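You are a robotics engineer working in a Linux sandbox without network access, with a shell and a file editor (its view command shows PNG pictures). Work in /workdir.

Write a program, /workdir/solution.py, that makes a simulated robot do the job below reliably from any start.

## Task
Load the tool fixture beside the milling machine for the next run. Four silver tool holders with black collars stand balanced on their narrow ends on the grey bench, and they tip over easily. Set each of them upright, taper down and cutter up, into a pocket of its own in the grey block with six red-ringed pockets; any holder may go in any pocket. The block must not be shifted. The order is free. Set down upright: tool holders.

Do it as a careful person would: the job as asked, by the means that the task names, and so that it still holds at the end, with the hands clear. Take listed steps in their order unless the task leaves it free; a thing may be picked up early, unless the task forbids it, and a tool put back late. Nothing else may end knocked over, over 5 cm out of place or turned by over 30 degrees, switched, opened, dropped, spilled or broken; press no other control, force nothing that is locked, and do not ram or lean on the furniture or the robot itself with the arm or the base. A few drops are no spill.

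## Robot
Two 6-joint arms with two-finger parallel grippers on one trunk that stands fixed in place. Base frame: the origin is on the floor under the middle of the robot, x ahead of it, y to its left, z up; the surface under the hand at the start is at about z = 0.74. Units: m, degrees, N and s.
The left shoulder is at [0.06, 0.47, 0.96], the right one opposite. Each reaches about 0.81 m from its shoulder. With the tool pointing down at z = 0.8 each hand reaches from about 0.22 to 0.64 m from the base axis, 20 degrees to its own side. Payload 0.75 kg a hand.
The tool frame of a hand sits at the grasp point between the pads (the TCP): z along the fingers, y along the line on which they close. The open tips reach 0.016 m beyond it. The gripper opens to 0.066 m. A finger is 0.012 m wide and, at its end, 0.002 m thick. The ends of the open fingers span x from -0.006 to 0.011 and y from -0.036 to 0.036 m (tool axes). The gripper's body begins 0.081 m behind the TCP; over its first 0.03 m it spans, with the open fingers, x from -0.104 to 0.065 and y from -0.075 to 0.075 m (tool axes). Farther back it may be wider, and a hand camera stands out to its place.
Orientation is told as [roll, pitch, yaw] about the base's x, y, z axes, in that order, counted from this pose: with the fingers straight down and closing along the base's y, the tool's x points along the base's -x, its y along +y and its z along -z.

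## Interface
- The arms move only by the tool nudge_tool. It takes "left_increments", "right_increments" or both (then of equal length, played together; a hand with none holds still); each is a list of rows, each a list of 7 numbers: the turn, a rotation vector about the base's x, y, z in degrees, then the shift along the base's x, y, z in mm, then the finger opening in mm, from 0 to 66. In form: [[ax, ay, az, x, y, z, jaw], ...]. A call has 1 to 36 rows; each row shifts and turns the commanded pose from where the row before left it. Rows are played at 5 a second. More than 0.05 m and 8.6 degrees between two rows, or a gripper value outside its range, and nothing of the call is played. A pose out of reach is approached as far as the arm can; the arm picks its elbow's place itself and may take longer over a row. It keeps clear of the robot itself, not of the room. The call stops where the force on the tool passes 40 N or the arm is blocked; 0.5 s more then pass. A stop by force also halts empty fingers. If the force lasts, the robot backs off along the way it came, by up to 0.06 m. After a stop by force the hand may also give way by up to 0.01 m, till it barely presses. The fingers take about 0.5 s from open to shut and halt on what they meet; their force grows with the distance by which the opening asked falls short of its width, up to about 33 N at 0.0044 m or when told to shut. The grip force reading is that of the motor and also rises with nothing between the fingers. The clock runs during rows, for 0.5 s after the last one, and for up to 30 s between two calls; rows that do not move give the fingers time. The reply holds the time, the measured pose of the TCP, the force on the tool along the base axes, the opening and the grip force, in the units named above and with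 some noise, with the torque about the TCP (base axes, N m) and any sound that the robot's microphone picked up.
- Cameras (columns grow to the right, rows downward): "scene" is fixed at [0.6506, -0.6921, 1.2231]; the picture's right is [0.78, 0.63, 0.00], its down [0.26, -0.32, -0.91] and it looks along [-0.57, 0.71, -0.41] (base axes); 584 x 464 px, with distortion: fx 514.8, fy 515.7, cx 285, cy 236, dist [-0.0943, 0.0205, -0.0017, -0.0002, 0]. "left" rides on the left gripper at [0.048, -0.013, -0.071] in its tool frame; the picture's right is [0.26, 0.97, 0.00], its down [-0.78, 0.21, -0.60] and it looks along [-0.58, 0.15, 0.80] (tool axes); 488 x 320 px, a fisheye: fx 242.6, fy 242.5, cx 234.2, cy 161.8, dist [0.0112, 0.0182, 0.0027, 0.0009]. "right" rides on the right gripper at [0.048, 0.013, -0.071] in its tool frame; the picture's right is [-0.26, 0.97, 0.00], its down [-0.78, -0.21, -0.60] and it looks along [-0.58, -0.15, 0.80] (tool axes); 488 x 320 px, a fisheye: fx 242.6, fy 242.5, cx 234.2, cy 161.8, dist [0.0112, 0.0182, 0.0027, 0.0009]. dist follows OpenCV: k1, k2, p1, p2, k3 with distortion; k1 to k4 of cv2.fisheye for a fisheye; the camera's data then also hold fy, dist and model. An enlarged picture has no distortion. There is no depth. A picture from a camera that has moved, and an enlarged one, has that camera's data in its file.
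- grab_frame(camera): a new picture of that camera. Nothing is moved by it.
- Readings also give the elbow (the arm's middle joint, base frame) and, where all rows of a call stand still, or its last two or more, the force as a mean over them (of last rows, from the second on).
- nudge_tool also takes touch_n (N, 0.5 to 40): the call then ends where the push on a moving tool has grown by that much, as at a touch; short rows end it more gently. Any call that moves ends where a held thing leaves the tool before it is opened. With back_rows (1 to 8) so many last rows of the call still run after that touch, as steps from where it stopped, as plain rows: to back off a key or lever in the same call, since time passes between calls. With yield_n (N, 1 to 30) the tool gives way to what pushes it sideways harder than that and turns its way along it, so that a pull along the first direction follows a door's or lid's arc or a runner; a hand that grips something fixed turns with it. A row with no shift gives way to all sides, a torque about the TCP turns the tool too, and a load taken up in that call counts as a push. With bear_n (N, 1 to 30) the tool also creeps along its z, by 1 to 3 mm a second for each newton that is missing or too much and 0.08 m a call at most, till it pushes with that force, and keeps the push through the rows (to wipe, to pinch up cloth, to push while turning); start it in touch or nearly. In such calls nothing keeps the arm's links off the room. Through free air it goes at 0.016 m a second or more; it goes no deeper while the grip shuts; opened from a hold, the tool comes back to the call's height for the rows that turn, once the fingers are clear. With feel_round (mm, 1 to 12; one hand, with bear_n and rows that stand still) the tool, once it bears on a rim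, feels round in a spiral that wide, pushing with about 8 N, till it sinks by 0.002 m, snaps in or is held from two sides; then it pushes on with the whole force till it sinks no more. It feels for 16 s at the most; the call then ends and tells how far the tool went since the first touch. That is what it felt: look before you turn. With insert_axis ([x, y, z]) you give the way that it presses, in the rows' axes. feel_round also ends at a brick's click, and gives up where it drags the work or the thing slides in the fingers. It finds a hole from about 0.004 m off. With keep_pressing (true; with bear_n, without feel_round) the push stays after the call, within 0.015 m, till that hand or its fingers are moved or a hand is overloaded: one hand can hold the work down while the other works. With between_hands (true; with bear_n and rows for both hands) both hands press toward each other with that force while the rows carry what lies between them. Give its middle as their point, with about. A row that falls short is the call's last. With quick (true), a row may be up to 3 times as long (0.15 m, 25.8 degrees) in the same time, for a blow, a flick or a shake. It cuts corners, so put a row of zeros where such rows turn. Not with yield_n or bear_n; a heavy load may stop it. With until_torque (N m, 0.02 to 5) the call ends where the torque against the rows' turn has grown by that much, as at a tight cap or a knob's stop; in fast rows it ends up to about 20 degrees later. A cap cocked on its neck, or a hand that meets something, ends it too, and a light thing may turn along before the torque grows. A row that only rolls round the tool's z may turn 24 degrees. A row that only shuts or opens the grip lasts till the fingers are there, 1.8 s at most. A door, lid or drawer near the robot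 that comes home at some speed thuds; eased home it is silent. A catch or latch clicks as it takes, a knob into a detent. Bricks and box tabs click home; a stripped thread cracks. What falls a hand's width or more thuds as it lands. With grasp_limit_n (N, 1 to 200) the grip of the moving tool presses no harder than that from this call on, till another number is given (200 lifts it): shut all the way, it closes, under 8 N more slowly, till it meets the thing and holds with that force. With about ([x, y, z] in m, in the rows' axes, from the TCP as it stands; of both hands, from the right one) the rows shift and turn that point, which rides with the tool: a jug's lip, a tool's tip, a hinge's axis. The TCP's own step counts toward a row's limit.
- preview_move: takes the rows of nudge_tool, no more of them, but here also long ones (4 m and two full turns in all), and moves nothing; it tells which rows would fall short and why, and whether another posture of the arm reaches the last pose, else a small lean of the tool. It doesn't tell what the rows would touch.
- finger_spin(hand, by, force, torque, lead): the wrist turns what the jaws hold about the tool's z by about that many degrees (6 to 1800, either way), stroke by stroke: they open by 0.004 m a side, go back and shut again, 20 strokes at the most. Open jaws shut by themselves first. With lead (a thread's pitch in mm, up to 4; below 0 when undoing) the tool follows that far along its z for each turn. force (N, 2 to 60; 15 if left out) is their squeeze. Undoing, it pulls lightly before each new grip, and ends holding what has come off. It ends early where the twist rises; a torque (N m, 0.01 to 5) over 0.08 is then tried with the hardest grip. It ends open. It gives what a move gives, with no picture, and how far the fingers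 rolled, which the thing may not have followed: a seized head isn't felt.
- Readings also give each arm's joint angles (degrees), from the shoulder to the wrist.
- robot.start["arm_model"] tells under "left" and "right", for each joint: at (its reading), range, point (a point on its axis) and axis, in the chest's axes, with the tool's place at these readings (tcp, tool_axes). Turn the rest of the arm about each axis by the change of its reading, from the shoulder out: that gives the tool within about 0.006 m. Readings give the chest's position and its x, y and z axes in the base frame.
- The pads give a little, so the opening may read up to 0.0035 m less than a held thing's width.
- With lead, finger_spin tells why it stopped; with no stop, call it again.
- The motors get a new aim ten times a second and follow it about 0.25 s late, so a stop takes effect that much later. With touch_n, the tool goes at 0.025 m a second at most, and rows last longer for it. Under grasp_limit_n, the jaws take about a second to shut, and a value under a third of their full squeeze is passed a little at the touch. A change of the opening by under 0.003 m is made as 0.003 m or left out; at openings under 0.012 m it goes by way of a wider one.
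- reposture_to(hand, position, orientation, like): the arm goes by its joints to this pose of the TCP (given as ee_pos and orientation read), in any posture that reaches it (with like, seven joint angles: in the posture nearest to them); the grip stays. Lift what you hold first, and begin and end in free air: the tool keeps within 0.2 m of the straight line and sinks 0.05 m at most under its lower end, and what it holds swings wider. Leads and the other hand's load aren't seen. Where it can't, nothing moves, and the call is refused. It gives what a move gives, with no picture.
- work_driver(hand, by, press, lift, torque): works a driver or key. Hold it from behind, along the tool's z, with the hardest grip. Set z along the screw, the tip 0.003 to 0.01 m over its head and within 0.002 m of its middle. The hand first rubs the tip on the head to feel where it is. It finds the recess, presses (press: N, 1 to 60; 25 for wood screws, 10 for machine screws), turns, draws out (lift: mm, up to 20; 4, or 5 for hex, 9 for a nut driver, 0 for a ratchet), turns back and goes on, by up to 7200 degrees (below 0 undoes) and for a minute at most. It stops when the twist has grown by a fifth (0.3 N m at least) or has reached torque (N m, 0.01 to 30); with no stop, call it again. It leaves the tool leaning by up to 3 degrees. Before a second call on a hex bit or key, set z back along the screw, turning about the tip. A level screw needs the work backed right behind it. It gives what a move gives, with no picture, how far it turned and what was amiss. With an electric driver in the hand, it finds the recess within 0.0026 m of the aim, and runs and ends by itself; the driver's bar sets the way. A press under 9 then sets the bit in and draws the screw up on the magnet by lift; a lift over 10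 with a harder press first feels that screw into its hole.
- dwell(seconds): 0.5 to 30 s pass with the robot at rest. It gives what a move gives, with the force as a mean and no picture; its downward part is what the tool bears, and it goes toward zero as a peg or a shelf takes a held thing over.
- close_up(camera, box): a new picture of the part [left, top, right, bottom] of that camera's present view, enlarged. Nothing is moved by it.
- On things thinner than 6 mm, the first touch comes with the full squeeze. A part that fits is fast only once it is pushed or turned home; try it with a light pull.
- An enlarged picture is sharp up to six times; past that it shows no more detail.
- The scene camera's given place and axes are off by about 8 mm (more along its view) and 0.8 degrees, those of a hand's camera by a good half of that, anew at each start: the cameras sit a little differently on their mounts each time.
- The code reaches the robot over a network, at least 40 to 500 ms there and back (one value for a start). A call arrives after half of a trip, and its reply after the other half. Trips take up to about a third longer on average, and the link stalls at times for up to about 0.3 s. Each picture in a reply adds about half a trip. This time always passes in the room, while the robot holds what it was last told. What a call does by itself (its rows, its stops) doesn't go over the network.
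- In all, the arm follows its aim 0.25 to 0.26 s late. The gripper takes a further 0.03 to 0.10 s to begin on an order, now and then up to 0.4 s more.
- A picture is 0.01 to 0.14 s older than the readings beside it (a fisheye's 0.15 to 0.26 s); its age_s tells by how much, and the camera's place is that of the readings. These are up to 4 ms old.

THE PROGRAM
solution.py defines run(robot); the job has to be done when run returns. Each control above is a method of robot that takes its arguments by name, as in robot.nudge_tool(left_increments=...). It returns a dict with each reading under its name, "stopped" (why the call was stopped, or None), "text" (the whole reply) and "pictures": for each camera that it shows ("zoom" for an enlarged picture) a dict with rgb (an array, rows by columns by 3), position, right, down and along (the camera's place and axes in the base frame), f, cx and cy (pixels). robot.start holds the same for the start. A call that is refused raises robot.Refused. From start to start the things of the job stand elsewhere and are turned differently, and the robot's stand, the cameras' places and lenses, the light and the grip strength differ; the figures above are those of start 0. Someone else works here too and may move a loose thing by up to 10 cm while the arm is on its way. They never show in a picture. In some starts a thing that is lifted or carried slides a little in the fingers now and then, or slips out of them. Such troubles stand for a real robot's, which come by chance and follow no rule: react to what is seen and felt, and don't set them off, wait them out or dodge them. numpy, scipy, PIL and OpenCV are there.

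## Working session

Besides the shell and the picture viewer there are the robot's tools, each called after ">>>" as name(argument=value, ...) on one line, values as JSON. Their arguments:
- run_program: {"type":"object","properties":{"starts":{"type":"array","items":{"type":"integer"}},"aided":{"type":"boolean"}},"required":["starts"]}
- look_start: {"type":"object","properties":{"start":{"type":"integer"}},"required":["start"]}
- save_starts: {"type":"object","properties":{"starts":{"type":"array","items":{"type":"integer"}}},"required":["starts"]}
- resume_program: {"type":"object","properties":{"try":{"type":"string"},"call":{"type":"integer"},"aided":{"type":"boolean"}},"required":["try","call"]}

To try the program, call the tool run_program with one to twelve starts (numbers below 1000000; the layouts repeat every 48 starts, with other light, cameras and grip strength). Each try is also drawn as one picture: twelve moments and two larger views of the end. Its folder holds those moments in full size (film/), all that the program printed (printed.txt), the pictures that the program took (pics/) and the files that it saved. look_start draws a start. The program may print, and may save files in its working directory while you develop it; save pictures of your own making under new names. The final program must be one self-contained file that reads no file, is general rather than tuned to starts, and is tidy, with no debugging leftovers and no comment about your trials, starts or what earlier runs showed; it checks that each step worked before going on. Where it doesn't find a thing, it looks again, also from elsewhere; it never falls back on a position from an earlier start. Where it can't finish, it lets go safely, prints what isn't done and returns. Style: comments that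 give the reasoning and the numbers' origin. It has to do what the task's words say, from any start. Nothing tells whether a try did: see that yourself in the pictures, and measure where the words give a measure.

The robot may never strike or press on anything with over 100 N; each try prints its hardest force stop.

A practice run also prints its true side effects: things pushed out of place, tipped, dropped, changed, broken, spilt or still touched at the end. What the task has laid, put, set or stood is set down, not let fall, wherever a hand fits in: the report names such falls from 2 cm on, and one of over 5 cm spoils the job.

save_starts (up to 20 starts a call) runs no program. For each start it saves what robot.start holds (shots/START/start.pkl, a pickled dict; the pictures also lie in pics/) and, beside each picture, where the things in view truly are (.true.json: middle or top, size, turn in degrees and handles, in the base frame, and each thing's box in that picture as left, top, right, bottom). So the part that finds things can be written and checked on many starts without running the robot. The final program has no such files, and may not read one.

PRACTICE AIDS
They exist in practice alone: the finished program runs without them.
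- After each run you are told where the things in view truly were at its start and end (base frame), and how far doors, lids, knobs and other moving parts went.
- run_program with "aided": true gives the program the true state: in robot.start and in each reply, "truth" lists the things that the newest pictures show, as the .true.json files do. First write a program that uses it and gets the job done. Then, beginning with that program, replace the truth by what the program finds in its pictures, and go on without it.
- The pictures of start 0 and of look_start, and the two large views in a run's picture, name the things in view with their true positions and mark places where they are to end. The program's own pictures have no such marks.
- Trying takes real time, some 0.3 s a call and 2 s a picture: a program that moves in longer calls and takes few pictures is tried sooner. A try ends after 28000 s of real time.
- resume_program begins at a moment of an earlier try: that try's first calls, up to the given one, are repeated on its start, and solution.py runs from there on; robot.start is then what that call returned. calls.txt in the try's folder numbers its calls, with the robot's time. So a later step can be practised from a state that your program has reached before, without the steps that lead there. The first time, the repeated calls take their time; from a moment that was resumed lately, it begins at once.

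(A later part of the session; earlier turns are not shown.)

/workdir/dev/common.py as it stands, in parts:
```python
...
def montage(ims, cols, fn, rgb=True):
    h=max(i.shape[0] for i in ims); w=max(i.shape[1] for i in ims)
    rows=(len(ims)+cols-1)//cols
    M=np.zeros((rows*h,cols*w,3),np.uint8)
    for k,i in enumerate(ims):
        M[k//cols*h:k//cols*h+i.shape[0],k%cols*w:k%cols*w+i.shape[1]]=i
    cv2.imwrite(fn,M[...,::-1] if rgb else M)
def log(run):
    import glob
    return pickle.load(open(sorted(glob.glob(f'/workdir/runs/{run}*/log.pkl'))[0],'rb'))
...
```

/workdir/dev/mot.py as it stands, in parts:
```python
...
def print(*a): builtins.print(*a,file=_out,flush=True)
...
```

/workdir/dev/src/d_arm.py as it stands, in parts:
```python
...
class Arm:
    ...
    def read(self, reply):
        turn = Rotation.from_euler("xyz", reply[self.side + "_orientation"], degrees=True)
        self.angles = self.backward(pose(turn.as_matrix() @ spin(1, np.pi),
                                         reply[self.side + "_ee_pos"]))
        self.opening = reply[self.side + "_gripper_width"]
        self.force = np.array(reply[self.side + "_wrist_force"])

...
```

>>> run_program(starts=[1,3,4,6,8,10,11,12,13,20,24,29], aided=true)

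```text
start 1: the program ran to its end; ended at 116 s after 65 calls; force stops 0; side effects: holder is still touched; picture: runs/009_start1/film.png
truly, at the start (base frame, m): tool holder middle [0.327, 0.058, 0.821], turned -178.0 degrees; tool holder rack middle [0.363, -0.139, 0.775], turned 172.0 degrees; tool holder middle [0.295, -0.405, 0.821], turned -102.0 degrees; tool holder middle [0.252, 0.053, 0.821], turned 96.0 degrees; tool holder middle [0.287, 0.226, 0.821], turned -116.0 degrees
truly, at the end (base frame, m): tool holder middle [0.327, 0.058, 0.821], turned -178.0 degrees; tool holder rack middle [0.363, -0.139, 0.775], turned 172.0 degrees; tool holder middle [0.397, -0.144, 0.825], turned -73.0 degrees; tool holder middle [0.249, 0.052, 0.821], turned 97.0 degrees; tool holder middle [0.287, 0.226, 0.821], turned -116.0 degrees
truly, parts that move: vice jaw slides from 0 (shut) to 8 (open) mm: 0 at the start, 0 to 0 on the way, 0 at the end; vice screw turns from 0 (shut) to -720 (open) degrees: -0 at the start, -0 to -0 on the way, -0 at the end; rack clear button slides from 0 (shut) to 3 (open) mm: -0 at the start, -0 to -0 on the way, -0 at the end
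the right arm was stopped: stopped in row 5 (right hand): the held thing left the tool; the commanded pose is now the measured one
EXC    try: _run1(robot)
         ~~~~~^^^^^^^
  File "solution.py", line 1266, in run
    Job(robot).work()
    ~~~~~~~~~~~~~~~^^
  File "solution.py", line 1262, in work
    self.recover()
    ~~~~~~~~~~~~^^
  File "solution.py", line 1240, in recover
    raise RuntimeError("lost")
RuntimeError: lost

start 3: the program ran to its end; ended at 229 s after 152 calls; force stops 0; side effects: none; picture: runs/009_start3/film.png
truly, at the start (base frame, m): tool holder middle [0.385, 0.095, 0.821], turned -36.0 degrees; tool holder rack middle [0.305, -0.154, 0.775], turned 14.0 degrees; tool holder middle [0.341, -0.34, 0.821], turned -119.0 degrees; tool holder middle [0.225, 0.11, 0.821], turned 154.0 degrees; tool holder middle [0.343, 0.296, 0.821], turned -117.0 degrees; aluminium blank middle [0.6, -0.503, 0.758], turned -90.0 degrees; vice jaw middle [0.404, -0.73, 0.806], slid to 0.0 (shut 0.0, open 0.008); vice screw middle [0.428, -0.73, 0.789], turned to -0.0 degrees (shut 0.0, open -720.0); parts tray middle [0.6, -0.56, 0.751], turned -90.0 degrees; aluminium blank middle [0.6, -0.615, 0.758], turned -89.0 degrees; fixture pallet middle [0.37, -0.73, 0.774], turned -90.0 degrees
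truly, at the end (base frame, m): tool holder middle [0.356, -0.213, 0.825], turned -39.0 degrees; tool holder rack middle [0.305, -0.154, 0.775], turned 14.0 degrees; tool holder middle [0.339, -0.146, 0.825], turned -95.0 degrees; tool holder middle [0.288, -0.23, 0.825], turned 107.0 degrees; tool holder middle [0.254, -0.095, 0.825], turned -96.0 degrees; vice jaw middle [0.404, -0.73, 0.806], slid to 0.0 (shut 0.0, open 0.008); vice screw middle [0.428, -0.73, 0.789], turned to -0.0 degrees (shut 0.0, open -720.0); fixture pallet middle [0.37, -0.73, 0.774], turned -90.0 degrees
truly, parts that move: vice jaw slides from 0 (shut) to 8 (open) mm: 0 at the start, 0 to 0 on the way, 0 at the end; vice screw turns from 0 (shut) to -720 (open) degrees: -0 at the start, -0 to -0 on the way, -0 at the end

start 4: the program ran to its end; ended at 236 s after 152 calls; force stops 0; side effects: none; picture: runs/009_start4/film.png
truly, at the start (base frame, m): tool holder middle [0.46, 0.108, 0.821], turned 45.0 degrees; tool holder rack middle [0.346, -0.156, 0.775], turned 97.0 degrees; tool holder middle [0.512, -0.274, 0.821], turned -52.0 degrees; tool holder middle [0.411, 0.016, 0.821], turned 151.0 degrees; tool holder middle [0.442, 0.273, 0.821], turned 155.0 degrees
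truly, at the end (base frame, m): tool holder middle [0.272, -0.13, 0.825], turned -13.0 degrees; tool holder rack middle [0.346, -0.156, 0.775], turned 97.0 degrees; tool holder middle [0.35, -0.19, 0.825], turned -32.0 degrees; tool holder middle [0.281, -0.199, 0.825], turned 97.0 degrees; tool holder middle [0.411, -0.113, 0.825], turned 133.0 degrees; vice jaw middle [0.454, -0.73, 0.806], slid to 0.0 (shut 0.0, open 0.008)
truly, parts that move: vice jaw slides from 0 (shut) to 8 (open) mm: 0 at the start, 0 to 0 on the way, 0 at the end; rack clear button slides from 0 (shut) to 3 (open) mm: -0 at the start, -0 to -0 on the way, -0 at the end; rack count button slides from 0 (shut) to 3 (open) mm: -0 at the start, -0 to -0 on the way, -0 at the end

start 6: the program ran to its end; ended at 301 s after 185 calls; force stops 0; side effects: none; picture: runs/009_start6/film.png
truly, at the start (base frame, m): tool holder middle [0.418, 0.069, 0.821], turned 173.0 degrees; tool holder rack middle [0.366, -0.16, 0.775], turned -112.0 degrees; tool holder middle [0.465, -0.38, 0.821], turned -162.0 degrees; tool holder middle [0.244, 0.117, 0.821], turned -117.0 degrees; tool holder middle [0.333, 0.213, 0.821], turned -59.0 degrees; aluminium blank middle [0.6, -0.503, 0.758], turned -90.0 degrees
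truly, at the end (base frame, m): tool holder middle [0.38, -0.127, 0.825], turned -65.0 degrees; tool holder rack middle [0.366, -0.16, 0.775], turned -112.0 degrees; tool holder middle [0.288, -0.166, 0.825], turned -102.0 degrees; tool holder middle [0.418, -0.219, 0.825], turned -105.0 degrees; tool holder middle [0.314, -0.101, 0.825], turned -41.0 degrees
truly, parts that move: vice jaw slides from 0 (shut) to 8 (open) mm: 0 at the start, 0 to 0 on the way, 0 at the end; vice screw turns from 0 (shut) to -720 (open) degrees: -0 at the start, -0 to -0 on the way, -0 at the end; rack clear button slides from 0 (shut) to 3 (open) mm: -0 at the start, -0 to -0 on the way, -0 at the end; rack count button slides from 0 (shut) to 3 (open) mm: -0 at the start, -0 to -0 on the way, -0 at the end

start 8: the program ran to its end; ended at 255 s after 157 calls; force stops 0; side effects: none; picture: runs/009_start8/film.png
truly, at the start (base frame, m): tool holder middle [0.446, 0.106, 0.821], turned -87.0 degrees; tool holder rack middle [0.368, -0.155, 0.775], turned 45.0 degrees; tool holder middle [0.394, -0.363, 0.821], turned 136.0 degrees; tool holder middle [0.278, 0.208, 0.821], turned 143.0 degrees; tool holder middle [0.477, 0.267, 0.821], turned -89.0 degrees; aluminium blank middle [0.6, -0.453, 0.758], turned -91.0 degrees
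truly, at the end (base frame, m): tool holder middle [0.294, -0.13, 0.825], turned -53.0 degrees; tool holder rack middle [0.368, -0.155, 0.775], turned 45.0 degrees; tool holder middle [0.392, -0.229, 0.825], turned 154.0 degrees; tool holder middle [0.344, -0.081, 0.825], turned 151.0 degrees; tool holder middle [0.393, -0.131, 0.825], turned -115.0 degrees; vice jaw middle [0.404, -0.68, 0.806], slid to 0.0 (shut 0.0, open 0.008); vice screw middle [0.427, -0.68, 0.789], turned to -0.0 degrees (shut 0.0, open -720.0); fixture pallet middle [0.37, -0.68, 0.774], turned -90.0 degrees; hand brush middle [0.252, -0.875, 0.779], turned -90.0 degrees; sanding block middle [0.45, -0.86, 0.755], turned -78.0 degrees
truly, parts that move: vice jaw slides from 0 (shut) to 8 (open) mm: 0 at the start, 0 to 0 on the way, 0 at the end; vice screw turns from 0 (shut) to -720 (open) degrees: -0 at the start, -0 to -0 on the way, -0 at the end; rack clear button slides from 0 (shut) to 3 (open) mm: -0 at the start, -0 to -0 on the way, -0 at the end

start 10: the program ran to its end; ended at 218 s after 140 calls; force stops 0; side effects: holder tipped; picture: runs/009_start10/film.png
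truly, at the start (base frame, m): tool holder middle [0.447, 0.21, 0.821], turned -138.0 degrees; tool holder rack middle [0.386, -0.106, 0.775], turned -73.0 degrees; tool holder middle [0.347, -0.3, 0.821], turned -53.0 degrees; tool holder middle [0.245, 0.177, 0.821], turned 54.0 degrees; tool holder middle [0.321, 0.096, 0.821], turned 161.0 degrees
truly, at the end (base frame, m): tool holder middle [0.33, 0.191, 0.763], turned -68.0 degrees; tool holder rack middle [0.386, -0.106, 0.775], turned -73.0 degrees; tool holder middle [0.329, -0.16, 0.825], turned -34.0 degrees; tool holder middle [0.309, -0.093, 0.825], turned 10.0 degrees; tool holder middle [0.464, -0.119, 0.825], turned 148.0 degrees; vice jaw middle [0.404, -0.73, 0.806], slid to 0.0 (shut 0.0, open 0.008); vice screw middle [0.427, -0.73, 0.789], turned to -0.0 degrees (shut 0.0, open -720.0)
truly, parts that move: vice jaw slides from 0 (shut) to 8 (open) mm: 0 at the start, 0 to 0 on the way, 0 at the end; vice screw turns from 0 (shut) to -720 (open) degrees: -0 at the start, -0 to -0 on the way, -0 at the end
the left arm was stopped: stopped in row 6 (left hand): the held thing left the tool; the commanded pose is now the measured one
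EXC    try: _run1(robot)
         ~~~~~^^^^^^^
  File "solution.py", line 1266, in run
    Job(robot).work()
    ~~~~~~~~~~~~~~~^^
  File "solution.py", line 1262, in work
    self.recover()
    ~~~~~~~~~~~~^^
  File "solution.py", line 1240, in recover
    raise RuntimeError("lost")
RuntimeError: lost

start 11: the program ran to its end; ended at 229 s after 147 calls; force stops 0; side effects: none; picture: runs/009_start11/film.png
truly, at the start (base frame, m): tool holder middle [0.44, 0.193, 0.821], turned -54.0 degrees; tool holder rack middle [0.3, -0.055, 0.775], turned -177.0 degrees; tool holder middle [0.435, -0.367, 0.821], turned -73.0 degrees; tool holder middle [0.279, 0.211, 0.821], turned 118.0 degrees; tool holder middle [0.447, 0.284, 0.821], turned 23.0 degrees
truly, at the end (base frame, m): tool holder middle [0.262, 0.013, 0.825], turned -34.0 degrees; tool holder rack middle [0.3, -0.055, 0.775], turned -177.0 degrees; tool holder middle [0.269, -0.127, 0.825], turned -29.0 degrees; tool holder middle [0.331, 0.017, 0.825], turned 46.0 degrees; tool holder middle [0.335, -0.053, 0.825], turned 26.0 degrees; vice jaw middle [0.404, -0.68, 0.806], slid to 0.0 (shut 0.0, open 0.008); vice screw middle [0.427, -0.68, 0.789], turned to -0.0 degrees (shut 0.0, open -720.0); fixture pallet middle [0.37, -0.68, 0.774], turned -90.0 degrees; aluminium blank middle [0.6, -0.453, 0.758], turned -91.0 degrees
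truly, parts that move: vice screw turns from 0 (shut) to -720 (open) degrees: -0 at the start, -0 to -0 on the way, -0 at the end; vice jaw slides from 0 (shut) to 8 (open) mm: 0 at the start, 0 to 0 on the way, 0 at the end; rack clear button slides from 0 (shut) to 3 (open) mm: -0 at the start, -0 to -0 on the way, -0 at the end

start 12: the program ran to its end; ended at 242 s after 154 calls; force stops 0; side effects: none; picture: runs/009_start12/film.png
truly, at the start (base frame, m): tool holder middle [0.437, 0.086, 0.821], turned 100.0 degrees; tool holder rack middle [0.381, -0.265, 0.775], turned 77.0 degrees; tool holder middle [0.422, -0.446, 0.821], turned -178.0 degrees; tool holder middle [0.233, -0.056, 0.821], turned -32.0 degrees; tool holder middle [0.254, 0.11, 0.821], turned 78.0 degrees; aluminium blank middle [0.6, -0.553, 0.758], turned -91.0 degrees; parts tray middle [0.6, -0.61, 0.751], turned -90.0 degrees; aluminium blank middle [0.6, -0.665, 0.758], turned -89.0 degrees
truly, at the end (base frame, m): tool holder middle [0.442, -0.314, 0.825], turned 117.0 degrees; tool holder rack middle [0.381, -0.265, 0.775], turned 77.0 degrees; tool holder middle [0.305, -0.284, 0.825], turned -154.0 degrees; tool holder middle [0.457, -0.246, 0.825], turned -40.0 degrees; tool holder middle [0.389, -0.231, 0.825], turned -8.0 degrees; aluminium blank middle [0.6, -0.553, 0.758], turned -91.0 degrees; parts tray middle [0.6, -0.61, 0.751], turned -90.0 degrees; fixture pallet middle [0.644, 0.489, 1.309], turned -90.0 degrees; aluminium blank middle [0.6, -0.665, 0.758], turned -89.0 degrees; aluminium blank middle [0.644, 0.489, 1.351], turned -90.0 degrees; rack clear button middle [0.81, -0.346, 0.748], slid to -0.0 (shut 0.0, open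 0.003)
truly, parts that move: vice screw turns from 0 (shut) to -720 (open) degrees: -0 at the start, -0 to -0 on the way, -0 at the end; rack clear button slides from 0 (shut) to 3 (open) mm: -0 at the start, -0 to -0 on the way, -0 at the end; vice jaw slides from 0 (shut) to 8 (open) mm: 0 at the start, 0 to 0 on the way, 0 at the end

start 13: the program ran to its end; ended at 249 s after 152 calls; force stops 0; side effects: none; picture: runs/009_start13/film.png
truly, at the start (base frame, m): tool holder middle [0.467, 0.104, 0.821], turned 130.0 degrees; tool holder rack middle [0.366, -0.16, 0.775], turned -29.0 degrees; tool holder middle [0.37, -0.402, 0.821], turned 158.0 degrees; tool holder middle [0.386, 0.047, 0.821], turned 178.0 degrees; tool holder middle [0.312, 0.187, 0.821], turned 45.0 degrees
truly, at the end (base frame, m): tool holder middle [0.37, -0.082, 0.825], turned 41.0 degrees; tool holder rack middle [0.366, -0.16, 0.775], turned -29.0 degrees; tool holder middle [0.397, -0.177, 0.825], turned -173.0 degrees; tool holder middle [0.362, -0.239, 0.825], turned -162.0 degrees; tool holder middle [0.336, -0.143, 0.825], turned 77.0 degrees
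truly, parts that move: vice screw turns from 0 (shut) to -720 (open) degrees: -0 at the start, -0 to -0 on the way, -0 at the end; vice jaw slides from 0 (shut) to 8 (open) mm: 0 at the start, 0 to 0 on the way, 0 at the end

start 20: the program ran to its end; ended at 222 s after 103 calls; force stops 0; side effects: holder is still touched; picture: runs/009_start20/film.png
truly, at the start (base frame, m): tool holder middle [0.333, -0.006, 0.821], turned -1.0 degrees; tool holder rack middle [0.352, -0.279, 0.775], turned 65.0 degrees; tool holder middle [0.413, -0.471, 0.821], turned 30.0 degrees; tool holder middle [0.262, 0.107, 0.821], turned 79.0 degrees; tool holder middle [0.39, 0.194, 0.821], turned -169.0 degrees
truly, at the end (base frame, m): tool holder middle [0.43, -0.277, 0.825], turned -76.0 degrees; tool holder rack middle [0.352, -0.279, 0.775], turned 65.0 degrees; tool holder middle [0.408, -0.47, 0.823], turned 35.0 degrees; tool holder middle [0.262, 0.107, 0.821], turned 79.0 degrees; tool holder middle [0.304, -0.218, 0.825], turned -169.0 degrees; aluminium blank middle [0.6, -0.553, 0.758], turned -91.0 degrees; parts tray middle [0.6, -0.61, 0.751], turned -90.0 degrees; aluminium blank middle [0.6, -0.665, 0.758], turned -89.0 degrees; vice jaw middle [0.404, -0.78, 0.806], slid to 0.0 (shut 0.0, open 0.008); vice screw middle [0.427, -0.78, 0.789], turned to -0.0 degrees (shut 0.0, open -720.0); fixture pallet middle [0.37, -0.78, 0.774], turned -90.0 degrees; rack clear button middle [0.81, -0.346, 0.748], slid to -0.0 (shut 0.0, open 0.003)
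truly, parts that move: vice screw turns from 0 (shut) to -720 (open) degrees: -0 at the start, -0 to -0 on the way, -0 at the end; vice jaw slides from 0 (shut) to 8 (open) mm: 0 at the start, 0 to 0 on the way, 0 at the end; rack clear button slides from 0 (shut) to 3 (open) mm: -0 at the start, -0 to -0 on the way, -0 at the end
the right arm was stopped: stopped in row 6 (right hand): the held thing left the tool; the commanded pose is now the measured one
EXC    try: _run1(robot)
         ~~~~~^^^^^^^
  File "solution.py", line 1266, in run
    Job(robot).work()
    ~~~~~~~~~~~~~~~^^
  File "solution.py", line 1262, in work
    self.recover()
    ~~~~~~~~~~~~^^
  File "solution.py", line 1240, in recover
    raise RuntimeError("lost")
RuntimeError: lost

start 24: the program ran to its end; ended at 258 s after 160 calls; force stops 0; side effects: none; picture: runs/009_start24/film.png
truly, at the start (base frame, m): tool holder middle [0.37, 0.034, 0.821], turned -90.0 degrees; tool holder rack middle [0.39, -0.274, 0.775], turned -143.0 degrees; tool holder middle [0.431, -0.497, 0.821], turned -46.0 degrees; tool holder middle [0.269, 0.091, 0.821], turned -58.0 degrees; tool holder middle [0.413, 0.255, 0.821], turned -57.0 degrees; aluminium blank middle [0.6, -0.553, 0.758], turned -91.0 degrees; parts tray middle [0.6, -0.61, 0.751], turned -90.0 degrees; aluminium blank middle [0.6, -0.665, 0.758], turned -89.0 degrees
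truly, at the end (base frame, m): tool holder middle [0.405, -0.351, 0.825], turned -69.0 degrees; tool holder rack middle [0.39, -0.274, 0.775], turned -143.0 degrees; tool holder middle [0.32, -0.239, 0.825], turned 0.0 degrees; tool holder middle [0.461, -0.308, 0.825], turned -123.0 degrees; tool holder middle [0.375, -0.197, 0.825], turned -32.0 degrees; aluminium blank middle [0.6, -0.553, 0.758], turned -91.0 degrees; parts tray middle [0.6, -0.61, 0.751], turned -90.0 degrees; fixture pallet middle [0.644, 0.489, 1.309], turned -90.0 degrees; aluminium blank middle [0.6, -0.665, 0.758], turned -89.0 degrees; aluminium blank middle [0.644, 0.489, 1.351], turned -90.0 degrees; vice screw middle [0.427, -0.78, 0.789], turned to -0.0 degrees (shut 0.0, open -720.0)
truly, parts that move: vice screw turns from 0 (shut) to -720 (open) degrees: -0 at the start, -0 to -0 on the way, -0 at the end; rack clear button slides from 0 (shut) to 3 (open) mm: -0 at the start, -0 to -0 on the way, -0 at the end; rack count button slides from 0 (shut) to 3 (open) mm: -0 at the start, -0 to -0 on the way, -0 at the end; vice jaw slides from 0 (shut) to 8 (open) mm: 0 at the start, 0 to 0 on the way, 0 at the end
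a holder isn't where it was

start 29: the program ran to its end; ended at 89 s after 37 calls; force stops 0; side effects: none; picture: runs/009_start29/film.png
truly, at the start (base frame, m): tool holder middle [0.522, 0.202, 0.821], turned -164.0 degrees; tool holder rack middle [0.456, -0.242, 0.775], turned 98.0 degrees; tool holder middle [0.445, -0.441, 0.821], turned -69.0 degrees; tool holder middle [0.336, 0.053, 0.821], turned 98.0 degrees; tool holder middle [0.339, 0.216, 0.821], turned 113.0 degrees
truly, at the end (base frame, m): tool holder middle [0.522, 0.202, 0.821], turned -164.0 degrees; tool holder rack middle [0.456, -0.242, 0.775], turned 98.0 degrees; tool holder middle [0.445, -0.441, 0.821], turned -69.0 degrees; tool holder middle [0.335, 0.054, 0.821], turned 95.0 degrees; tool holder middle [0.339, 0.216, 0.821], turned 113.0 degrees
truly, parts that move: vice jaw slides from 0 (shut) to 8 (open) mm: 0 at the start, 0 to 0 on the way, 0 at the end; vice screw turns from 0 (shut) to -720 (open) degrees: -0 at the start, -0 to -0 on the way, -0 at the end
the right arm was stopped: stopped in row 8 (right hand): the held thing left the tool; the commanded pose is now the measured one
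EXC    try: _run1(robot)
         ~~~~~^^^^^^^
  File "solution.py", line 1266, in run
    Job(robot).work()
    ~~~~~~~~~~~~~~~^^
  File "solution.py", line 1262, in work
    self.recover()
    ~~~~~~~~~~~~^^
  File "solution.py", line 1240, in recover
    raise RuntimeError("lost")
RuntimeError: lost
```

```bash
cd /workdir/runs; for s in 1 10 20 29; do echo == $s; grep '] PICK' 009_start$s/dbg.txt | tail -1; grep -m1 -B3 -A1 TROUBLE 009_start$s/dbg.txt | cut -c1-200; done; cd ../dev; cat > s1.py <<'E'
from common import *; import sys
for run in sys.argv[1:]:
    L=log(run); i=[i for i,(n,k,r) in enumerate(L) if r.get('stopped')][0]; s=list(L[i][1])[0].split('_')[0]
    print(run,'rows',len(L[i][1][s+'_increments']),'dz',np.cumsum(np.array(L[i][1][s+'_increments'])[:,5]).round()[:9])
    P=np.array(L[i][2][s+'_ee_pos'])
    for n,k,r in L[i:i+5]:
        if 'clock' in r and n!='grab_frame': print('  ',n,r['clock'],r[s+'_ee_pos'],r[s+'_gripper_width'],r[s+'_grasp_force'],[l for l in r['text'].split('\n') if 'sound' in l or 'heard' in l])
        else: print('  ',min([x for x in r['truth'] if x['name']=='tool holder'],key=lambda x:np.linalg.norm(x['centre']-P)))
E
python s1.py 009_start{1,10,20,29}/
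```

```text
== 1
[48] PICK h3 right tilt 34 swing -40 at [246.8  54.5 859.1]
[57]  grip r 0 -> 31.7 N 20.1
[58]   see r  h3 True 119/0.92/0.92 sur 0.7 upd [0.1 0.4 0.1] err [-5.4  0.3  0.2] tilt 1/0.8 z 0.74 nut [ 4.9 -0.3  1.5] ax [-34.8   0.8] foot [246.4  53.2 740.2]
[58]   see r  rack True 60/0.97/0.98 sur 0.7 upd [-0.  -0.1  0.1] err [-5.8 -0.1  0. ] tilt 0/0.0 z 0.74
[59] TROUBLE the right arm was stopped: stopped in row 5 (right hand): the held thing left the tool; the commanded pose is now the measured one
[59]  move r to [249.4  56.7 949. ] miss [ -0.2   1.4 -40.4] 0.8deg F [0.9 2.2 0.5] w 0.9 el 72 t 111.2
== 10
[121] PICK h1 left tilt 44 swing 40 at [448.1 205.8 859.5]
[131]  move l to [447.8 204.3 863. ] miss [ 0.4 -0.1  0.2] 0.2deg F [-8.8  9.9  2.6] w 66.0 el 102 t 208.8
[132]  grip l 0 -> 31.0 N 32.8
[133]   see l  h1 True 106/0.97/0.96 sur 0.9 upd [-0.6  0.6  0.5] err [-0.5 -6.2  0.6] tilt 1/0.9 z 0.74 nut [4.2 0.4 0. ] ax [-44.7   0.7] foot [447.1 203.6 740.6]
[134] TROUBLE the left arm was stopped: stopped in row 6 (left hand): the held thing left the tool; the commanded pose is now the measured one
[134]  move l to [450.8 205.2 947.9] miss [  1.7  -2.6 -37.1] 0.8deg F [0.  0.6 0.9] w 0.0 el 100 t 213.4
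== 20
[85] PICK h2 right tilt 12 swing 0 at [ 416.  -470.3  859.1]
[94]   see r  h2 True 141/0.96/0.82 sur 0.6 upd [-0.1  0.1  0. ] err [ 3.1  0.7 -0. ] tilt 0/0.1 z 0.74
[95]  grip r 0 -> 31.0 N 25.3
[96]   see r  h2 True 113/0.96/0.87 sur 0.3 upd [-0.1 -0.1  0.4] err [ 2.9  0.4 -0.2] tilt 0/0.3 z 0.74 nut [ 2.8 -0.   2. ] ax [-12.1  -0.3] foot [ 415.6 -470.3  739.8]
[97] TROUBLE the right arm was stopped: stopped in row 6 (right hand): the held thing left the tool; the commanded pose is now the measured one
[97]  move r to [ 418.3 -470.8  947.5] miss [  0.6   0.3 -38.9] 0.2deg F [ 5.  -0.5  1.5] w 9.4 el 110 t 214.9
== 29
[17] PICK h3 right tilt 24 swing 0 at [335.6  50.5 859.1]
[28]  move r to [337.6  52.3 862.4] miss [-0.   0.6  0.6] 0.2deg F [11.2 19.9 -3.2] w 65.9 el 63 t 77.2
[29]  grip r 0 -> 31.0 N 25.1
[30]   see r  h3 True 147/0.92/0.91 sur 0.5 upd [-0.5 -0.6  0.3] err [ 0.6 -2.8  0.9] tilt 0/0.1 z 0.74 nut [ 2.5 -0.4  1.5] ax [-24.   0.] foot [336.7  50.1 740.9]
[31] TROUBLE the right arm was stopped: stopped in row 8 (right hand): the held thing left the tool; the commanded pose is now the measured one
[31]  move r to [337.1  51.9 947.4] miss [  0.5   1.9 -16.9] 1.2deg F [-1.3 -1.3 -0.6] w 0.0 el 58 t 83.1Traceback (most recent call last):
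  File "/workdir/dev/s1.py", line 3, in <module>
    L=log(run); i=[i for i,(n,k,r) in enumerate(L) if r.get('stopped')][0]; s=list(L[i][1])[0].split('_')[0]
  File "/workdir/dev/common.py", line 15, in log
    return pickle.load(open(sorted(glob.glob(f'/workdir/runs/{run}*/log.pkl'))[0],'rb'))
                            ~~~~~~~~~~~~~~~~~~~~~~~~~~~~~~~~~~~~~~~~~~~~~~~~~~^^^
IndexError: list index out of range
```

```bash
cd /workdir/dev; sed -i 's#{run}\*/log.pkl#{run}/log.pkl#' common.py; python s1.py 009_start{1,10,20,29}; python - <<'E'
from common import *
ims=[]
for s in (1,10,20,29):
    L=log(f'009_start{s}'); i=[i for i,(n,k,r) in enumerate(L) if r.get('stopped')][0]; ims.append(L[i+1][2]['pictures']['scene']['rgb'])
montage(ims,2,'a.png')
E
cd ../runs; for s in 3 6 24; do echo == $s; grep -E 'PICK|False.*nut' 009_start$s/dbg.txt -A1 | grep -E 'PICK|nut' | sed 's/upd.*tilt/tilt/' | cut -c1-150; done;  grep -m1 -B6 -A4 TROUBLE 009_start24/dbg.txt | cut -c1-150
```

```text
009_start1 rows 11 dz [ 39.  46.  57.  68.  79.  90. 101. 112. 118.]
   nudge_tool 111.2 [0.2413, 0.0696, 0.9139] 0.0009 19.9 []
   {'name': 'tool holder', 'centre': [0.249, 0.052, 0.821], 'size': [0.046, 0.046, 0.162], 'yaw': 96.0, 'tilt': 1, 'foot_top_z': [0.74, 0.903]}
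   dwell 112.8 [0.2415, 0.0695, 0.9137] 0.0009 19.8 []
   {'name': 'tool holder', 'centre': [0.249, 0.052, 0.821], 'size': [0.046, 0.046, 0.162], 'yaw': 97.0, 'tilt': 1, 'foot_top_z': [0.74, 0.903]}
   dwell 114.5 [0.2415, 0.0696, 0.9137] 0.0009 20.3 []
009_start10 rows 11 dz [ 26.  33.  44.  55.  66.  77.  87.  98. 106.]
   nudge_tool 213.4 [0.4573, 0.1963, 0.9189] 0.0 26.3 ['heard: thud']
   {'name': 'tool holder', 'centre': [0.33, 0.191, 0.763], 'size': [0.046, 0.046, 0.162], 'yaw': -68.0, 'tilt': 98, 'foot_top_z': [0.72, 0.806]}
   dwell 215.1 [0.4573, 0.1963, 0.9189] 0.0 25.9 []
   {'name': 'tool holder', 'centre': [0.33, 0.191, 0.763], 'size': [0.046, 0.046, 0.162], 'yaw': -68.0, 'tilt': 98, 'foot_top_z': [0.72, 0.806]}
   dwell 216.7 [0.4572, 0.1964, 0.9189] 0.0 25.7 []
009_start20 rows 11 dz [ 21.  29.  39.  50.  61.  72.  82.  93. 100.]
   nudge_tool 214.9 [0.4152, -0.4706, 0.908] 0.0094 26.2 []
   {'name': 'tool holder', 'centre': [0.409, -0.471, 0.824], 'size': [0.046, 0.046, 0.162], 'yaw': 35.0, 'tilt': 1, 'foot_top_z': [0.743, 0.905]}
   dwell 217.3 [0.415, -0.4706, 0.9076] 0.0094 25.4 []
   {'name': 'tool holder', 'centre': [0.408, -0.471, 0.824], 'size': [0.046, 0.046, 0.162], 'yaw': 35.0, 'tilt': 1, 'foot_top_z': [0.742, 0.905]}
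   dwell 219.7 [0.4149, -0.4707, 0.9077] 0.0094 25.9 []
009_start29 rows 13 dz [18. 24. 33. 42. 51. 59. 68. 76. 84.]
   nudge_tool 83.1 [0.3371, 0.0575, 0.9354] 0.0 18.5 []
   {'name': 'tool holder', 'centre': [0.335, 0.054, 0.821], 'size': [0.046, 0.046, 0.162], 'yaw': 95.0, 'tilt': 0, 'foot_top_z': [0.74, 0.902]}
   dwell 85.2 [0.3371, 0.0574, 0.9354] 0.0 17.8 []
   {'name': 'tool holder', 'centre': [0.335, 0.054, 0.821], 'size': [0.046, 0.046, 0.162], 'yaw': 95.0, 'tilt': 0, 'foot_top_z': [0.74, 0.902]}
   dwell 87.3 [0.3371, 0.0574, 0.9353] 0.0 18.6 []
== 3
[15] PICK h0 right tilt 12 swing 0 at [ 343.5 -338.7  859.1]
[47] PICK h1 right tilt 44 swing 20 at [386.6  99.3 859. ]
[84] PICK h2 right tilt 34 swing -20 at [226.3 113.  858.9]
[117] PICK h3 left tilt 34 swing -40 at [343.7 299.1 859.1]
== 6
[17] PICK h1 right tilt 44 swing 20 at [415.  70. 859.]
[51] PICK h3 right tilt 34 swing -10 at [239.7 116.9 859. ]
[84] PICK h2 left tilt 34 swing -40 at [329.4 212.6 859.2]
[118] PICK h0 right tilt 12 swing -10 at [ 463.  -381.5  859.1]
[150] PICK h3 right tilt 12 swing -120 at [ 448.4 -167.5  859. ]
== 24
[17] PICK h3 right tilt 34 swing -20 at [267.6  93.9 859. ]
[51] PICK h2 left tilt 66 swing -50 at [414.  256.2 859.1]
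[89] PICK h2 right tilt 12 swing 0 at [ 429.4 -522.1  859.1]
[95] PICK h2 right tilt 12 swing 0 at [ 428.  -499.7  859.6]
[126] PICK h0 right tilt 34 swing -20 at [372.2  33.9 859.1]
[89]   joints [-0.8  0.4 -0.1  0.8 -1.3  3.2] sag [0.02, -0.07, -0.08, -0.04, -0.05, 0.12]
[89] PICK h2 right tilt 12 swing 0 at [ 429.4 -522.1  859.1]
[90]  move l to [ 300.  440. 1100.] miss [-0.1 -0.6 -2.2] 1.8deg F [-1.5  0.  -7.5] w 65.6 el 93 t 170.8
[91]  move r to [ 402.2 -530.6  945. ] miss [-1.4  1.7 -1.6] 0.3deg F [1.1 0.5 7.5] w 66.0 el 109 t 173.5
[92]   see r  h2 True 149/0.85/0.72 sur 3.2 upd [-1.3 22.5  0.4] err [-2.6 -2.8  0.4] tilt 0/0.0 z 0.74
[92]   see r  h3 True 145/0.73/0.85 sur 1.7 upd [0.6 0.2 0.7] err [-0.6 -1.1  0.1] tilt 0/0.2 z 0.744
[92] TROUBLE a holder isn't where it was
[93]  grip l 66 -> 65.6 N 0.0
[94]  grip r 66 -> 66.0 N 0.0
[95]   see s  rack True 147/0.86/0.98 sur 0.9 upd [-0.   0.1 -0. ] err [-0.5 -1.3  0. ] tilt 0/0.1 z 0.74
[95]   see s  h0 True 145/0.87/0.78 sur 0.5 upd [-0.1  0.   0. ] err [ 2.1 -0.4  0.2] tilt 0/0.0 z 0.74
```

View /workdir/dev/a.png

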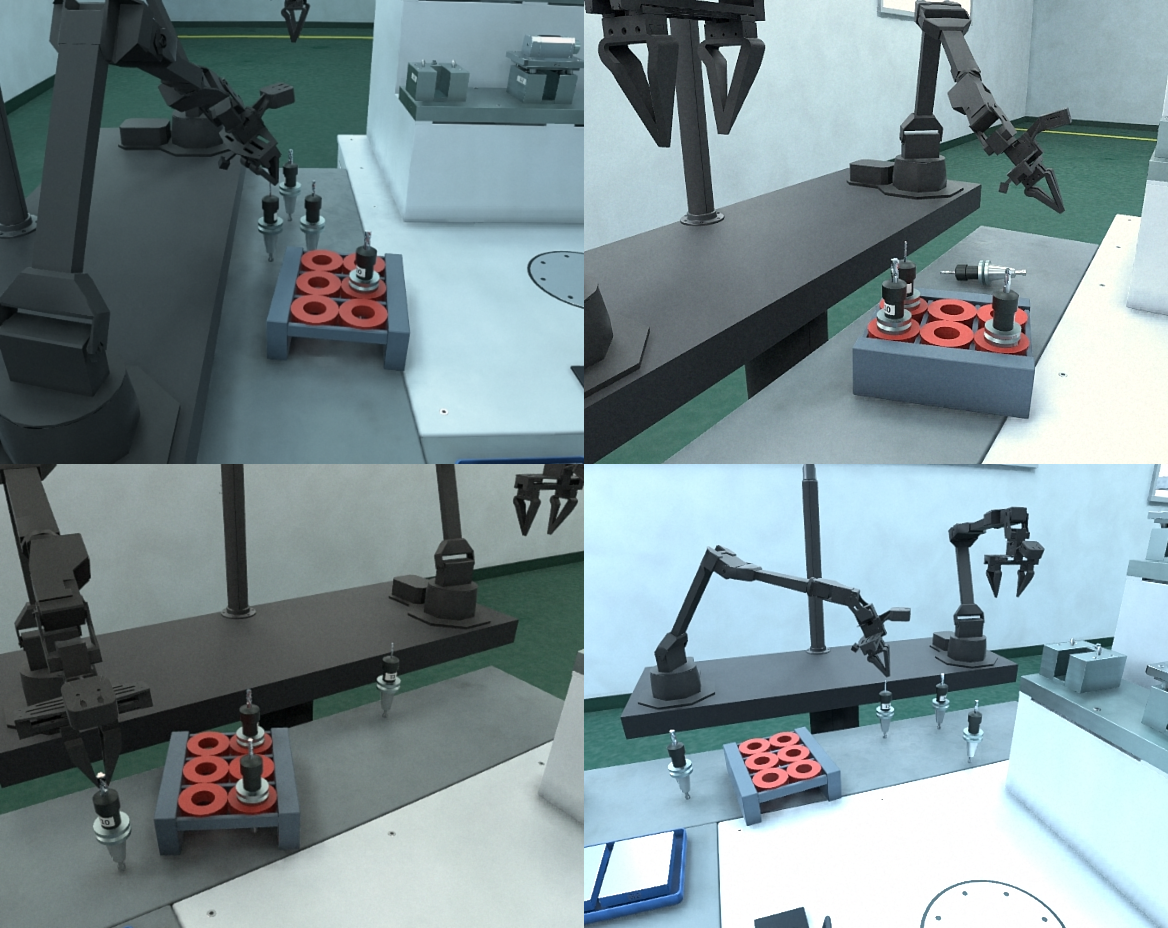

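```bash
cd /workdir/dev; cat > slides.py <<'E'
import sys,re,glob,numpy as np
for d in sorted(sum((glob.glob(f'/workdir/runs/{a}') for a in sys.argv[1:]),[])):
    T=open(d+'/dbg.txt').read().split('] PICK')[1:]; out=[]
    for t in T:
        v=np.array([[float(x) for x in (a+' '+b).split()] for a,b in re.findall(r'True.* nut \[(.*?)\] ax \[(.*?)\]',t)])
        N=re.findall(r'grip . 0 -> \S+ N (\S+)',t)
        if len(v)>2: dv=v[min(len(v)-1,6)]-v[0]; out.append('%s N%s t%.0f: %.0f,%.0f/%.0f'%(t.split()[1][0],N[0][:2],-v[0,3],dv[0],dv[2],dv[3]))
    print(d.split('/')[-1],' | '.join(out))
E
python slides.py '009*'; sed -n '/^\[118\] PICK/,$p' ../runs/009_start6/dbg.txt | grep -E 'h3|PICK' | head -8 | cut -c1-150;  grep -E 'h3' ../runs/009_start6/dbg.txt | awk -F'[][]' '$2>76 && $2<118' | cut -c1-150
```

```text
009_start1 r N19 t12: 0,-0/0
009_start10 r N32 t35: 2,4/0 | r N32 t12: 0,0/0 | l N32 t34: -0,1/-0
009_start11 l N32 t34: 0,-0/0 | r N33 t12: 0,-0/0 | l N32 t24: 0,3/-0 | l N32 t25: -0,0/0
009_start12 r N30 t12: -0,0/-0 | r N29 t35: -0,0/-0 | r N30 t12: 2,8/-0 | r N30 t45: 0,-0/0
009_start13 r N24 t12: -0,0/0 | r N25 t34: 0,-0/0 | l N25 t44: -0,1/0 | l N25 t45: 0,-1/1
009_start20 r N26 t24: 1,0/0 | l N25 t66: 0,1/-0
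009_start24 r N32 t35: 0,1/0 | l N32 t66: 1,-1/1 | r N32 t12: -0,0/-0 | r N32 t34: 0,0/0
009_start29 
009_start3 r N32 t12: -0,0/0 | r N32 t44: 1,0/0 | r N32 t35: 1,1/0 | l N33 t34: 1,-1/0
009_start4 r N32 t12: -0,0/0 | r N31 t34: 0,0/0 | l N32 t52: 0,0/0 | l N32 t35: -0,-0/0
009_start6 r N32 t44: 0,0/0 | r N32 t34: 0,-0/0 | l N32 t35: 0,0/0 | r N32 t12: 0,-0/0 | r N33 t12: -0,-0/0
009_start8 r N32 t12: 0,0/0 | l N32 t52: 0,0/0 | l N31 t44: 0,-0/0 | l N32 t34: 0,-0/-1
[118] PICK h0 right tilt 12 swing -10 at [ 463.  -381.5  859.1]
[121]   see r  h3 False 82/0.29/0.52 sur 3.3 upd [0. 0. 0.] err [  4.3 -13.7  -4. ] tilt 0/0.0 z 0.744
[150] PICK h3 right tilt 12 swing -120 at [ 448.4 -167.5  859. ]
[153]   see r  h3 True 144/0.74/0.68 sur 4.6 upd [-4.3 10.8  1.2] err [ 0.1 -2.8 -3. ] tilt 0/0.0 z 0.744
[155]   see r  h3 True 144/0.71/0.64 sur 1.1 upd [-0.5 -0.5  0.1] err [-0.4 -3.3 -2.9] tilt 0/0.0 z 0.744
[157]   see r  h3 True 141/0.93/0.66 sur 2.9 upd [-0.   1.1  0.6] err [-0.5 -2.2 -2.5] tilt 0/0.0 z 0.744
[159]   see r  h3 True 141/0.89/0.69 sur 3.0 upd [0.2 0.1 0.5] err [-0.3 -2.1 -2.1] tilt 0/0.1 z 0.744
[161]   see r  h3 True 110/0.91/0.73 sur 1.0 upd [-0.2 -0.1  1.6] err [-1.1 -1.4 -0.7] tilt 0/0.3 z 0.744 nut [ 3.5  0.8 -1.7] ax [-12.3   0.3] foot [
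[78]   see r  h3 True 117/0.95/0.93 sur 0.3 upd [-0.  -0.1  0.1] err [-3.  -0.7 -0. ] tilt 0/0.1 z 0.744 nut [3.1 0.2 1.3] ax [-34.3   0.2] foot [ 415
[79]   see sz h3 True 160/0.88/0.80 sur 0.5 upd [-0.   0.1 -0.2] err [-2.9 -0.6 -0.2] tilt 0/0.0 z 0.744 nut [3.1 0.2 1.5] ax [-34.4   0.2] foot [ 415
[84]   see sz h3 True 185/0.85/0.81 sur 0.2 upd [ 0.2  0.3 -0.2] err [-3.1 -0.5 -0.3] tilt 0/0.1 z 0.744
[87]   see l  h3 True 171/0.64/0.63 sur 1.4 upd [ 2.3 -0.9  1. ] err [-0.7 -1.1  0.2] tilt 0/0.1 z 0.744
```

```bash
cd /workdir/dev; sed -n '/def review/,$p' src/e_world.py | head -60; sed -n '/def place/,/def recover/p' src/g_job.py | head -5; cd ../runs; cat 009*/dbg.txt | grep ' move ' | sed 's/.*miss \[//; s/\].*//' | awk '{m=sqrt($1*$1+$2*$2+$3*$3); print m}' | sort -n | awk '{a[NR]=$1} END{print a[int(NR*.5)],a[int(NR*.9)],a[int(NR*.99)],a[NR]}';  cat 009*/dbg.txt | grep ' move ' | sed 's/.*F \[//; s/\] w.*el//' | awk '{print sqrt($1*$1+$2*$2+$3*$3),$4}' | sort -n | tail -3; cat 009*/dbg.txt | grep False | sed 's/sur.*err/err/' | cut -c1-90 | awk 'NR%2' | head -40
```

```text
    def review(self, picture):
        """Updates all things from a picture, and seeks those that are missing or gone."""
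        if not self.rack or self.see(picture, self.rack) is False:
            self.find_rack(picture)
        gone = [holder for holder in self.holders
                if not holder.arm and self.see(picture, holder) is False]
        kept = [holder for holder in self.holders if holder not in gone]
        if len(kept) < HOLDER_COUNT:
            self.holders = list(kept)
            self.find_standing(picture)
            # One poor view doesn't prove a holder gone; finding it close by does.
            for found in self.holders[len(kept):]:
                apart = [np.linalg.norm(self.nut(found) - self.nut(old)) for old in gone]
                if min(apart, default=1) < 0.12:
                    self.estimate.forget(gone.pop(np.argmin(apart)))
            self.holders += gone
        return gone

    def drop(self, holder):
        self.holders.remove(holder)
        self.estimate.forget(holder)

    def find_rack(self, picture):
        """Seeks the six rings over the whole bench, in a view as from straight above."""
        to_camera = inverse(self.camera(picture.camera))
        cell = 3 * MM
        radius = np.hypot(*np.mgrid[-12:13, -12:13]) * cell
        ring, hole = (radius > RING_INNER) & (radius < RING_OUTER), radius < RING_INNER
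        pattern = (ring / ring.sum() - 0.7 * hole / hole.sum()).astype(np.float32)
        grid = bench_grid(cell, BENCH + RACK_HEIGHT)
        red = sample(picture.redness, picture.project(apply(to_camera, grid)))
        rings = cv2.filter2D(np.fmax(red, picture.redness.min()) - picture.redness.min(), -1, pattern)
        rings = cv2.dilate(rings, np.ones((3, 3)))  # the view's scale is a little off
        options = []
        for turn in spin(2, np.arange(0, 180, 3) * DEG):
            steps = np.round(POCKETS @ turn.T / cell).astype(int)
            total = sum(np.roll(rings, -step[:2], (0, 1)) for step in steps)
            options.append((total.max(), pose(turn, grid.reshape(-1, 3)[total.argmax()])))
        merit, frame = max(options, key=lambda option: option[0])
        rack = Thing(rack_outline)
        self.put(rack, frame, sigmas((15, 15, 0.5), (0.1, 0.1, 4)))
        fit, accept = self.match(picture, rack)
        # Two thirds of the rings would also fit a rack that stands one row further on.
        if fit.share * fit.count > 0.7 * len(rack_outline(UP)):
            accept()
            if self.rack:
                self.estimate.forget(self.rack)
            self.rack = rack
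            return True
        self.estimate.forget(rack)
        return False

    def likely_holders(self, picture, frames, most):
        """The poses, among many, at which a picture looks most like a holder."""
        to_camera = inverse(self.camera(picture.camera))
        # Turn each about its axis to face the camera; then all that are seen
        # from the same angle to their axis share one outline.
        views = to_camera @ frames
        nuts = views[:, :3, 3]
        eyes = -np.einsum("nji,nj->ni", views[:, :3, :3], nuts)
    def place(self, holder, wanted):
        """Carries a holder to a site, lowers it till it rests, and lets go."""
        cell, arm = self.cell, holder.arm
        index, heading = best_site(cell, holder, wanted)

1.50665 3.20624 5.28678 40.4247
32.5197 35
32.5942 46
33.3132 34
[15]   see r  h2 False 106/0.58/0.66 err [-4.7  2.1  0.1] tilt 0/0.0 z 0.74
[85]   see l  h0 False 40/0.35/0.57 err [-1.3 -3.8  0.2] tilt 0/0.2 z 0.744
[18]   see l  h1 False 48/0.33/0.82 err [ 3.2 -0.3 -0.1] tilt 0/0.0 z 0.74
[142]   see r  rack False 58/0.66/0.84 err [-1.8  0.   0.4] tilt 0/0.1 z 0.74
[148]   see r  rack False 68/0.62/0.87 err [-1.8  0.   0.4] tilt 0/0.1 z 0.74
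[154]   see sz rack False 101/0.65/0.99 err [-1.8  0.   0.4] tilt 0/0.1 z 0.74
[38]   see sz rack False 165/0.70/0.66 err [ 6.   2.3 -0. ] tilt 0/0.1 z 0.74
[64]   see sz rack False 121/0.61/0.87 err [ 6.1  2.6 -0.1] tilt 0/0.1 z 0.74
[70]   see sz rack False 189/0.61/0.76 err [ 5.9  2.5 -0.1] tilt 0/0.1 z 0.74
[77]   see sz rack False 182/0.63/0.86 err [ 5.8  2.4 -0. ] tilt 0/0.1 z 0.74
[85]   see l  h1 False 180/0.51/0.50 err [ 7.   3.3 -0. ] tilt 0/0.3 z 0.744
[100]   see sz rack False 179/0.57/0.68 err [ 7.   1.6 -0. ] tilt 0/0.1 z 0.74
[107]   see sz rack False 146/0.58/0.71 err [ 7.2  1.4 -0. ] tilt 0/0.1 z 0.74
[116]   see sz rack False 148/0.57/0.82 err [7.2 1.4 0. ] tilt 0/0.1 z 0.74
[135]   see sz rack False 144/0.58/0.92 err [7.4 1.2 0.1] tilt 0/0.1 z 0.74
[142]   see sz rack False 109/0.62/0.86 err [7.4 1.3 0.1] tilt 0/0.1 z 0.74
[152]   see sz rack False 121/0.60/0.89 err [7.4 1.4 0.1] tilt 0/0.1 z 0.74
[51]   see l  h0 False 129/0.56/0.60 err [3.2 0.7 0.1] tilt 0/0.0 z 0.74
[59]   see l  rack False 129/0.52/0.16 err [ 2.9  1.  -0.2] tilt 0/0.0 z 0.74
[6]   see l  h0 False 187/0.58/0.72 err [-0.5 -5.4 -0. ] tilt 0/0.0 z 0.74
[54]   see l  h0 False 189/0.48/0.40 err [-3.5 -0.6  0.4] tilt 0/0.0 z 0.74
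[63]   see l  rack False 116/0.47/0.14 err [-1.3 -1.2 -0. ] tilt 0/0.1 z 0.74
[146]   see sz rack False 127/0.69/0.99 err [-0.5 -1.5  0.2] tilt 0/0.1 z 0.74
[151]   see sz rack False 102/0.63/0.97 err [-0.5 -1.5  0.2] tilt 0/0.1 z 0.74
[160]   see sz rack False 124/0.61/0.98 err [-0.6 -1.6  0.3] tilt 0/0.2 z 0.74
[112]   see sz rack False 110/0.64/0.97 err [2.5 3.1 0.4] tilt 0/0.1 z 0.74
[120]   see l  h0 False 144/0.51/0.66 err [2.5 3.9 0.2] tilt 0/0.2 z 0.744
[143]   see sz rack False 114/0.61/0.98 err [-0.6  3.9  0.6] tilt 0/0.0 z 0.74
[152]   see sz rack False 111/0.61/0.99 err [-0.7  3.9  0.6] tilt 0/0.0 z 0.74
[17]   see r  h0 False 36/0.56/0.48 err [ 1.9  3.3 -0.1] tilt 0/0.0 z 0.74
[107]   see sz rack False 147/0.69/0.98 err [0.9 1.3 0.3] tilt 0/0.1 z 0.74
[119]   see sz rack False 142/0.70/1.00 err [0.9 1.3 0.2] tilt 0/0.1 z 0.74
[142]   see sz rack False 145/0.66/0.99 err [1.  0.8 0.3] tilt 0/0.1 z 0.74
[152]   see sz rack False 142/0.68/1.00 err [1.1 0.8 0.4] tilt 0/0.1 z 0.74
[79]   see sz rack False 111/0.67/0.97 err [-2.8 -0.8 -0.1] tilt 0/0.0 z 0.74
[87]   see l  h1 False 187/0.56/0.67 err [-2.5 -0.4 -0.4] tilt 0/0.1 z 0.744
[106]   see sz rack False 111/0.68/0.95 err [-1.4 -0.4 -0.2] tilt 0/0.0 z 0.74
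[113]   see sz rack False 105/0.66/0.94 err [-1.4 -0.4 -0.2] tilt 0/0.0 z 0.74
[121]   see r  h3 False 82/0.29/0.52 err [  4.3 -13.7  -4. ] tilt 0/0.0 z 0.744
[135]   see sz rack False 86/0.70/0.90 err [-1.3 -0.4 -0.2] tilt 0/0.1 z 0.74
```

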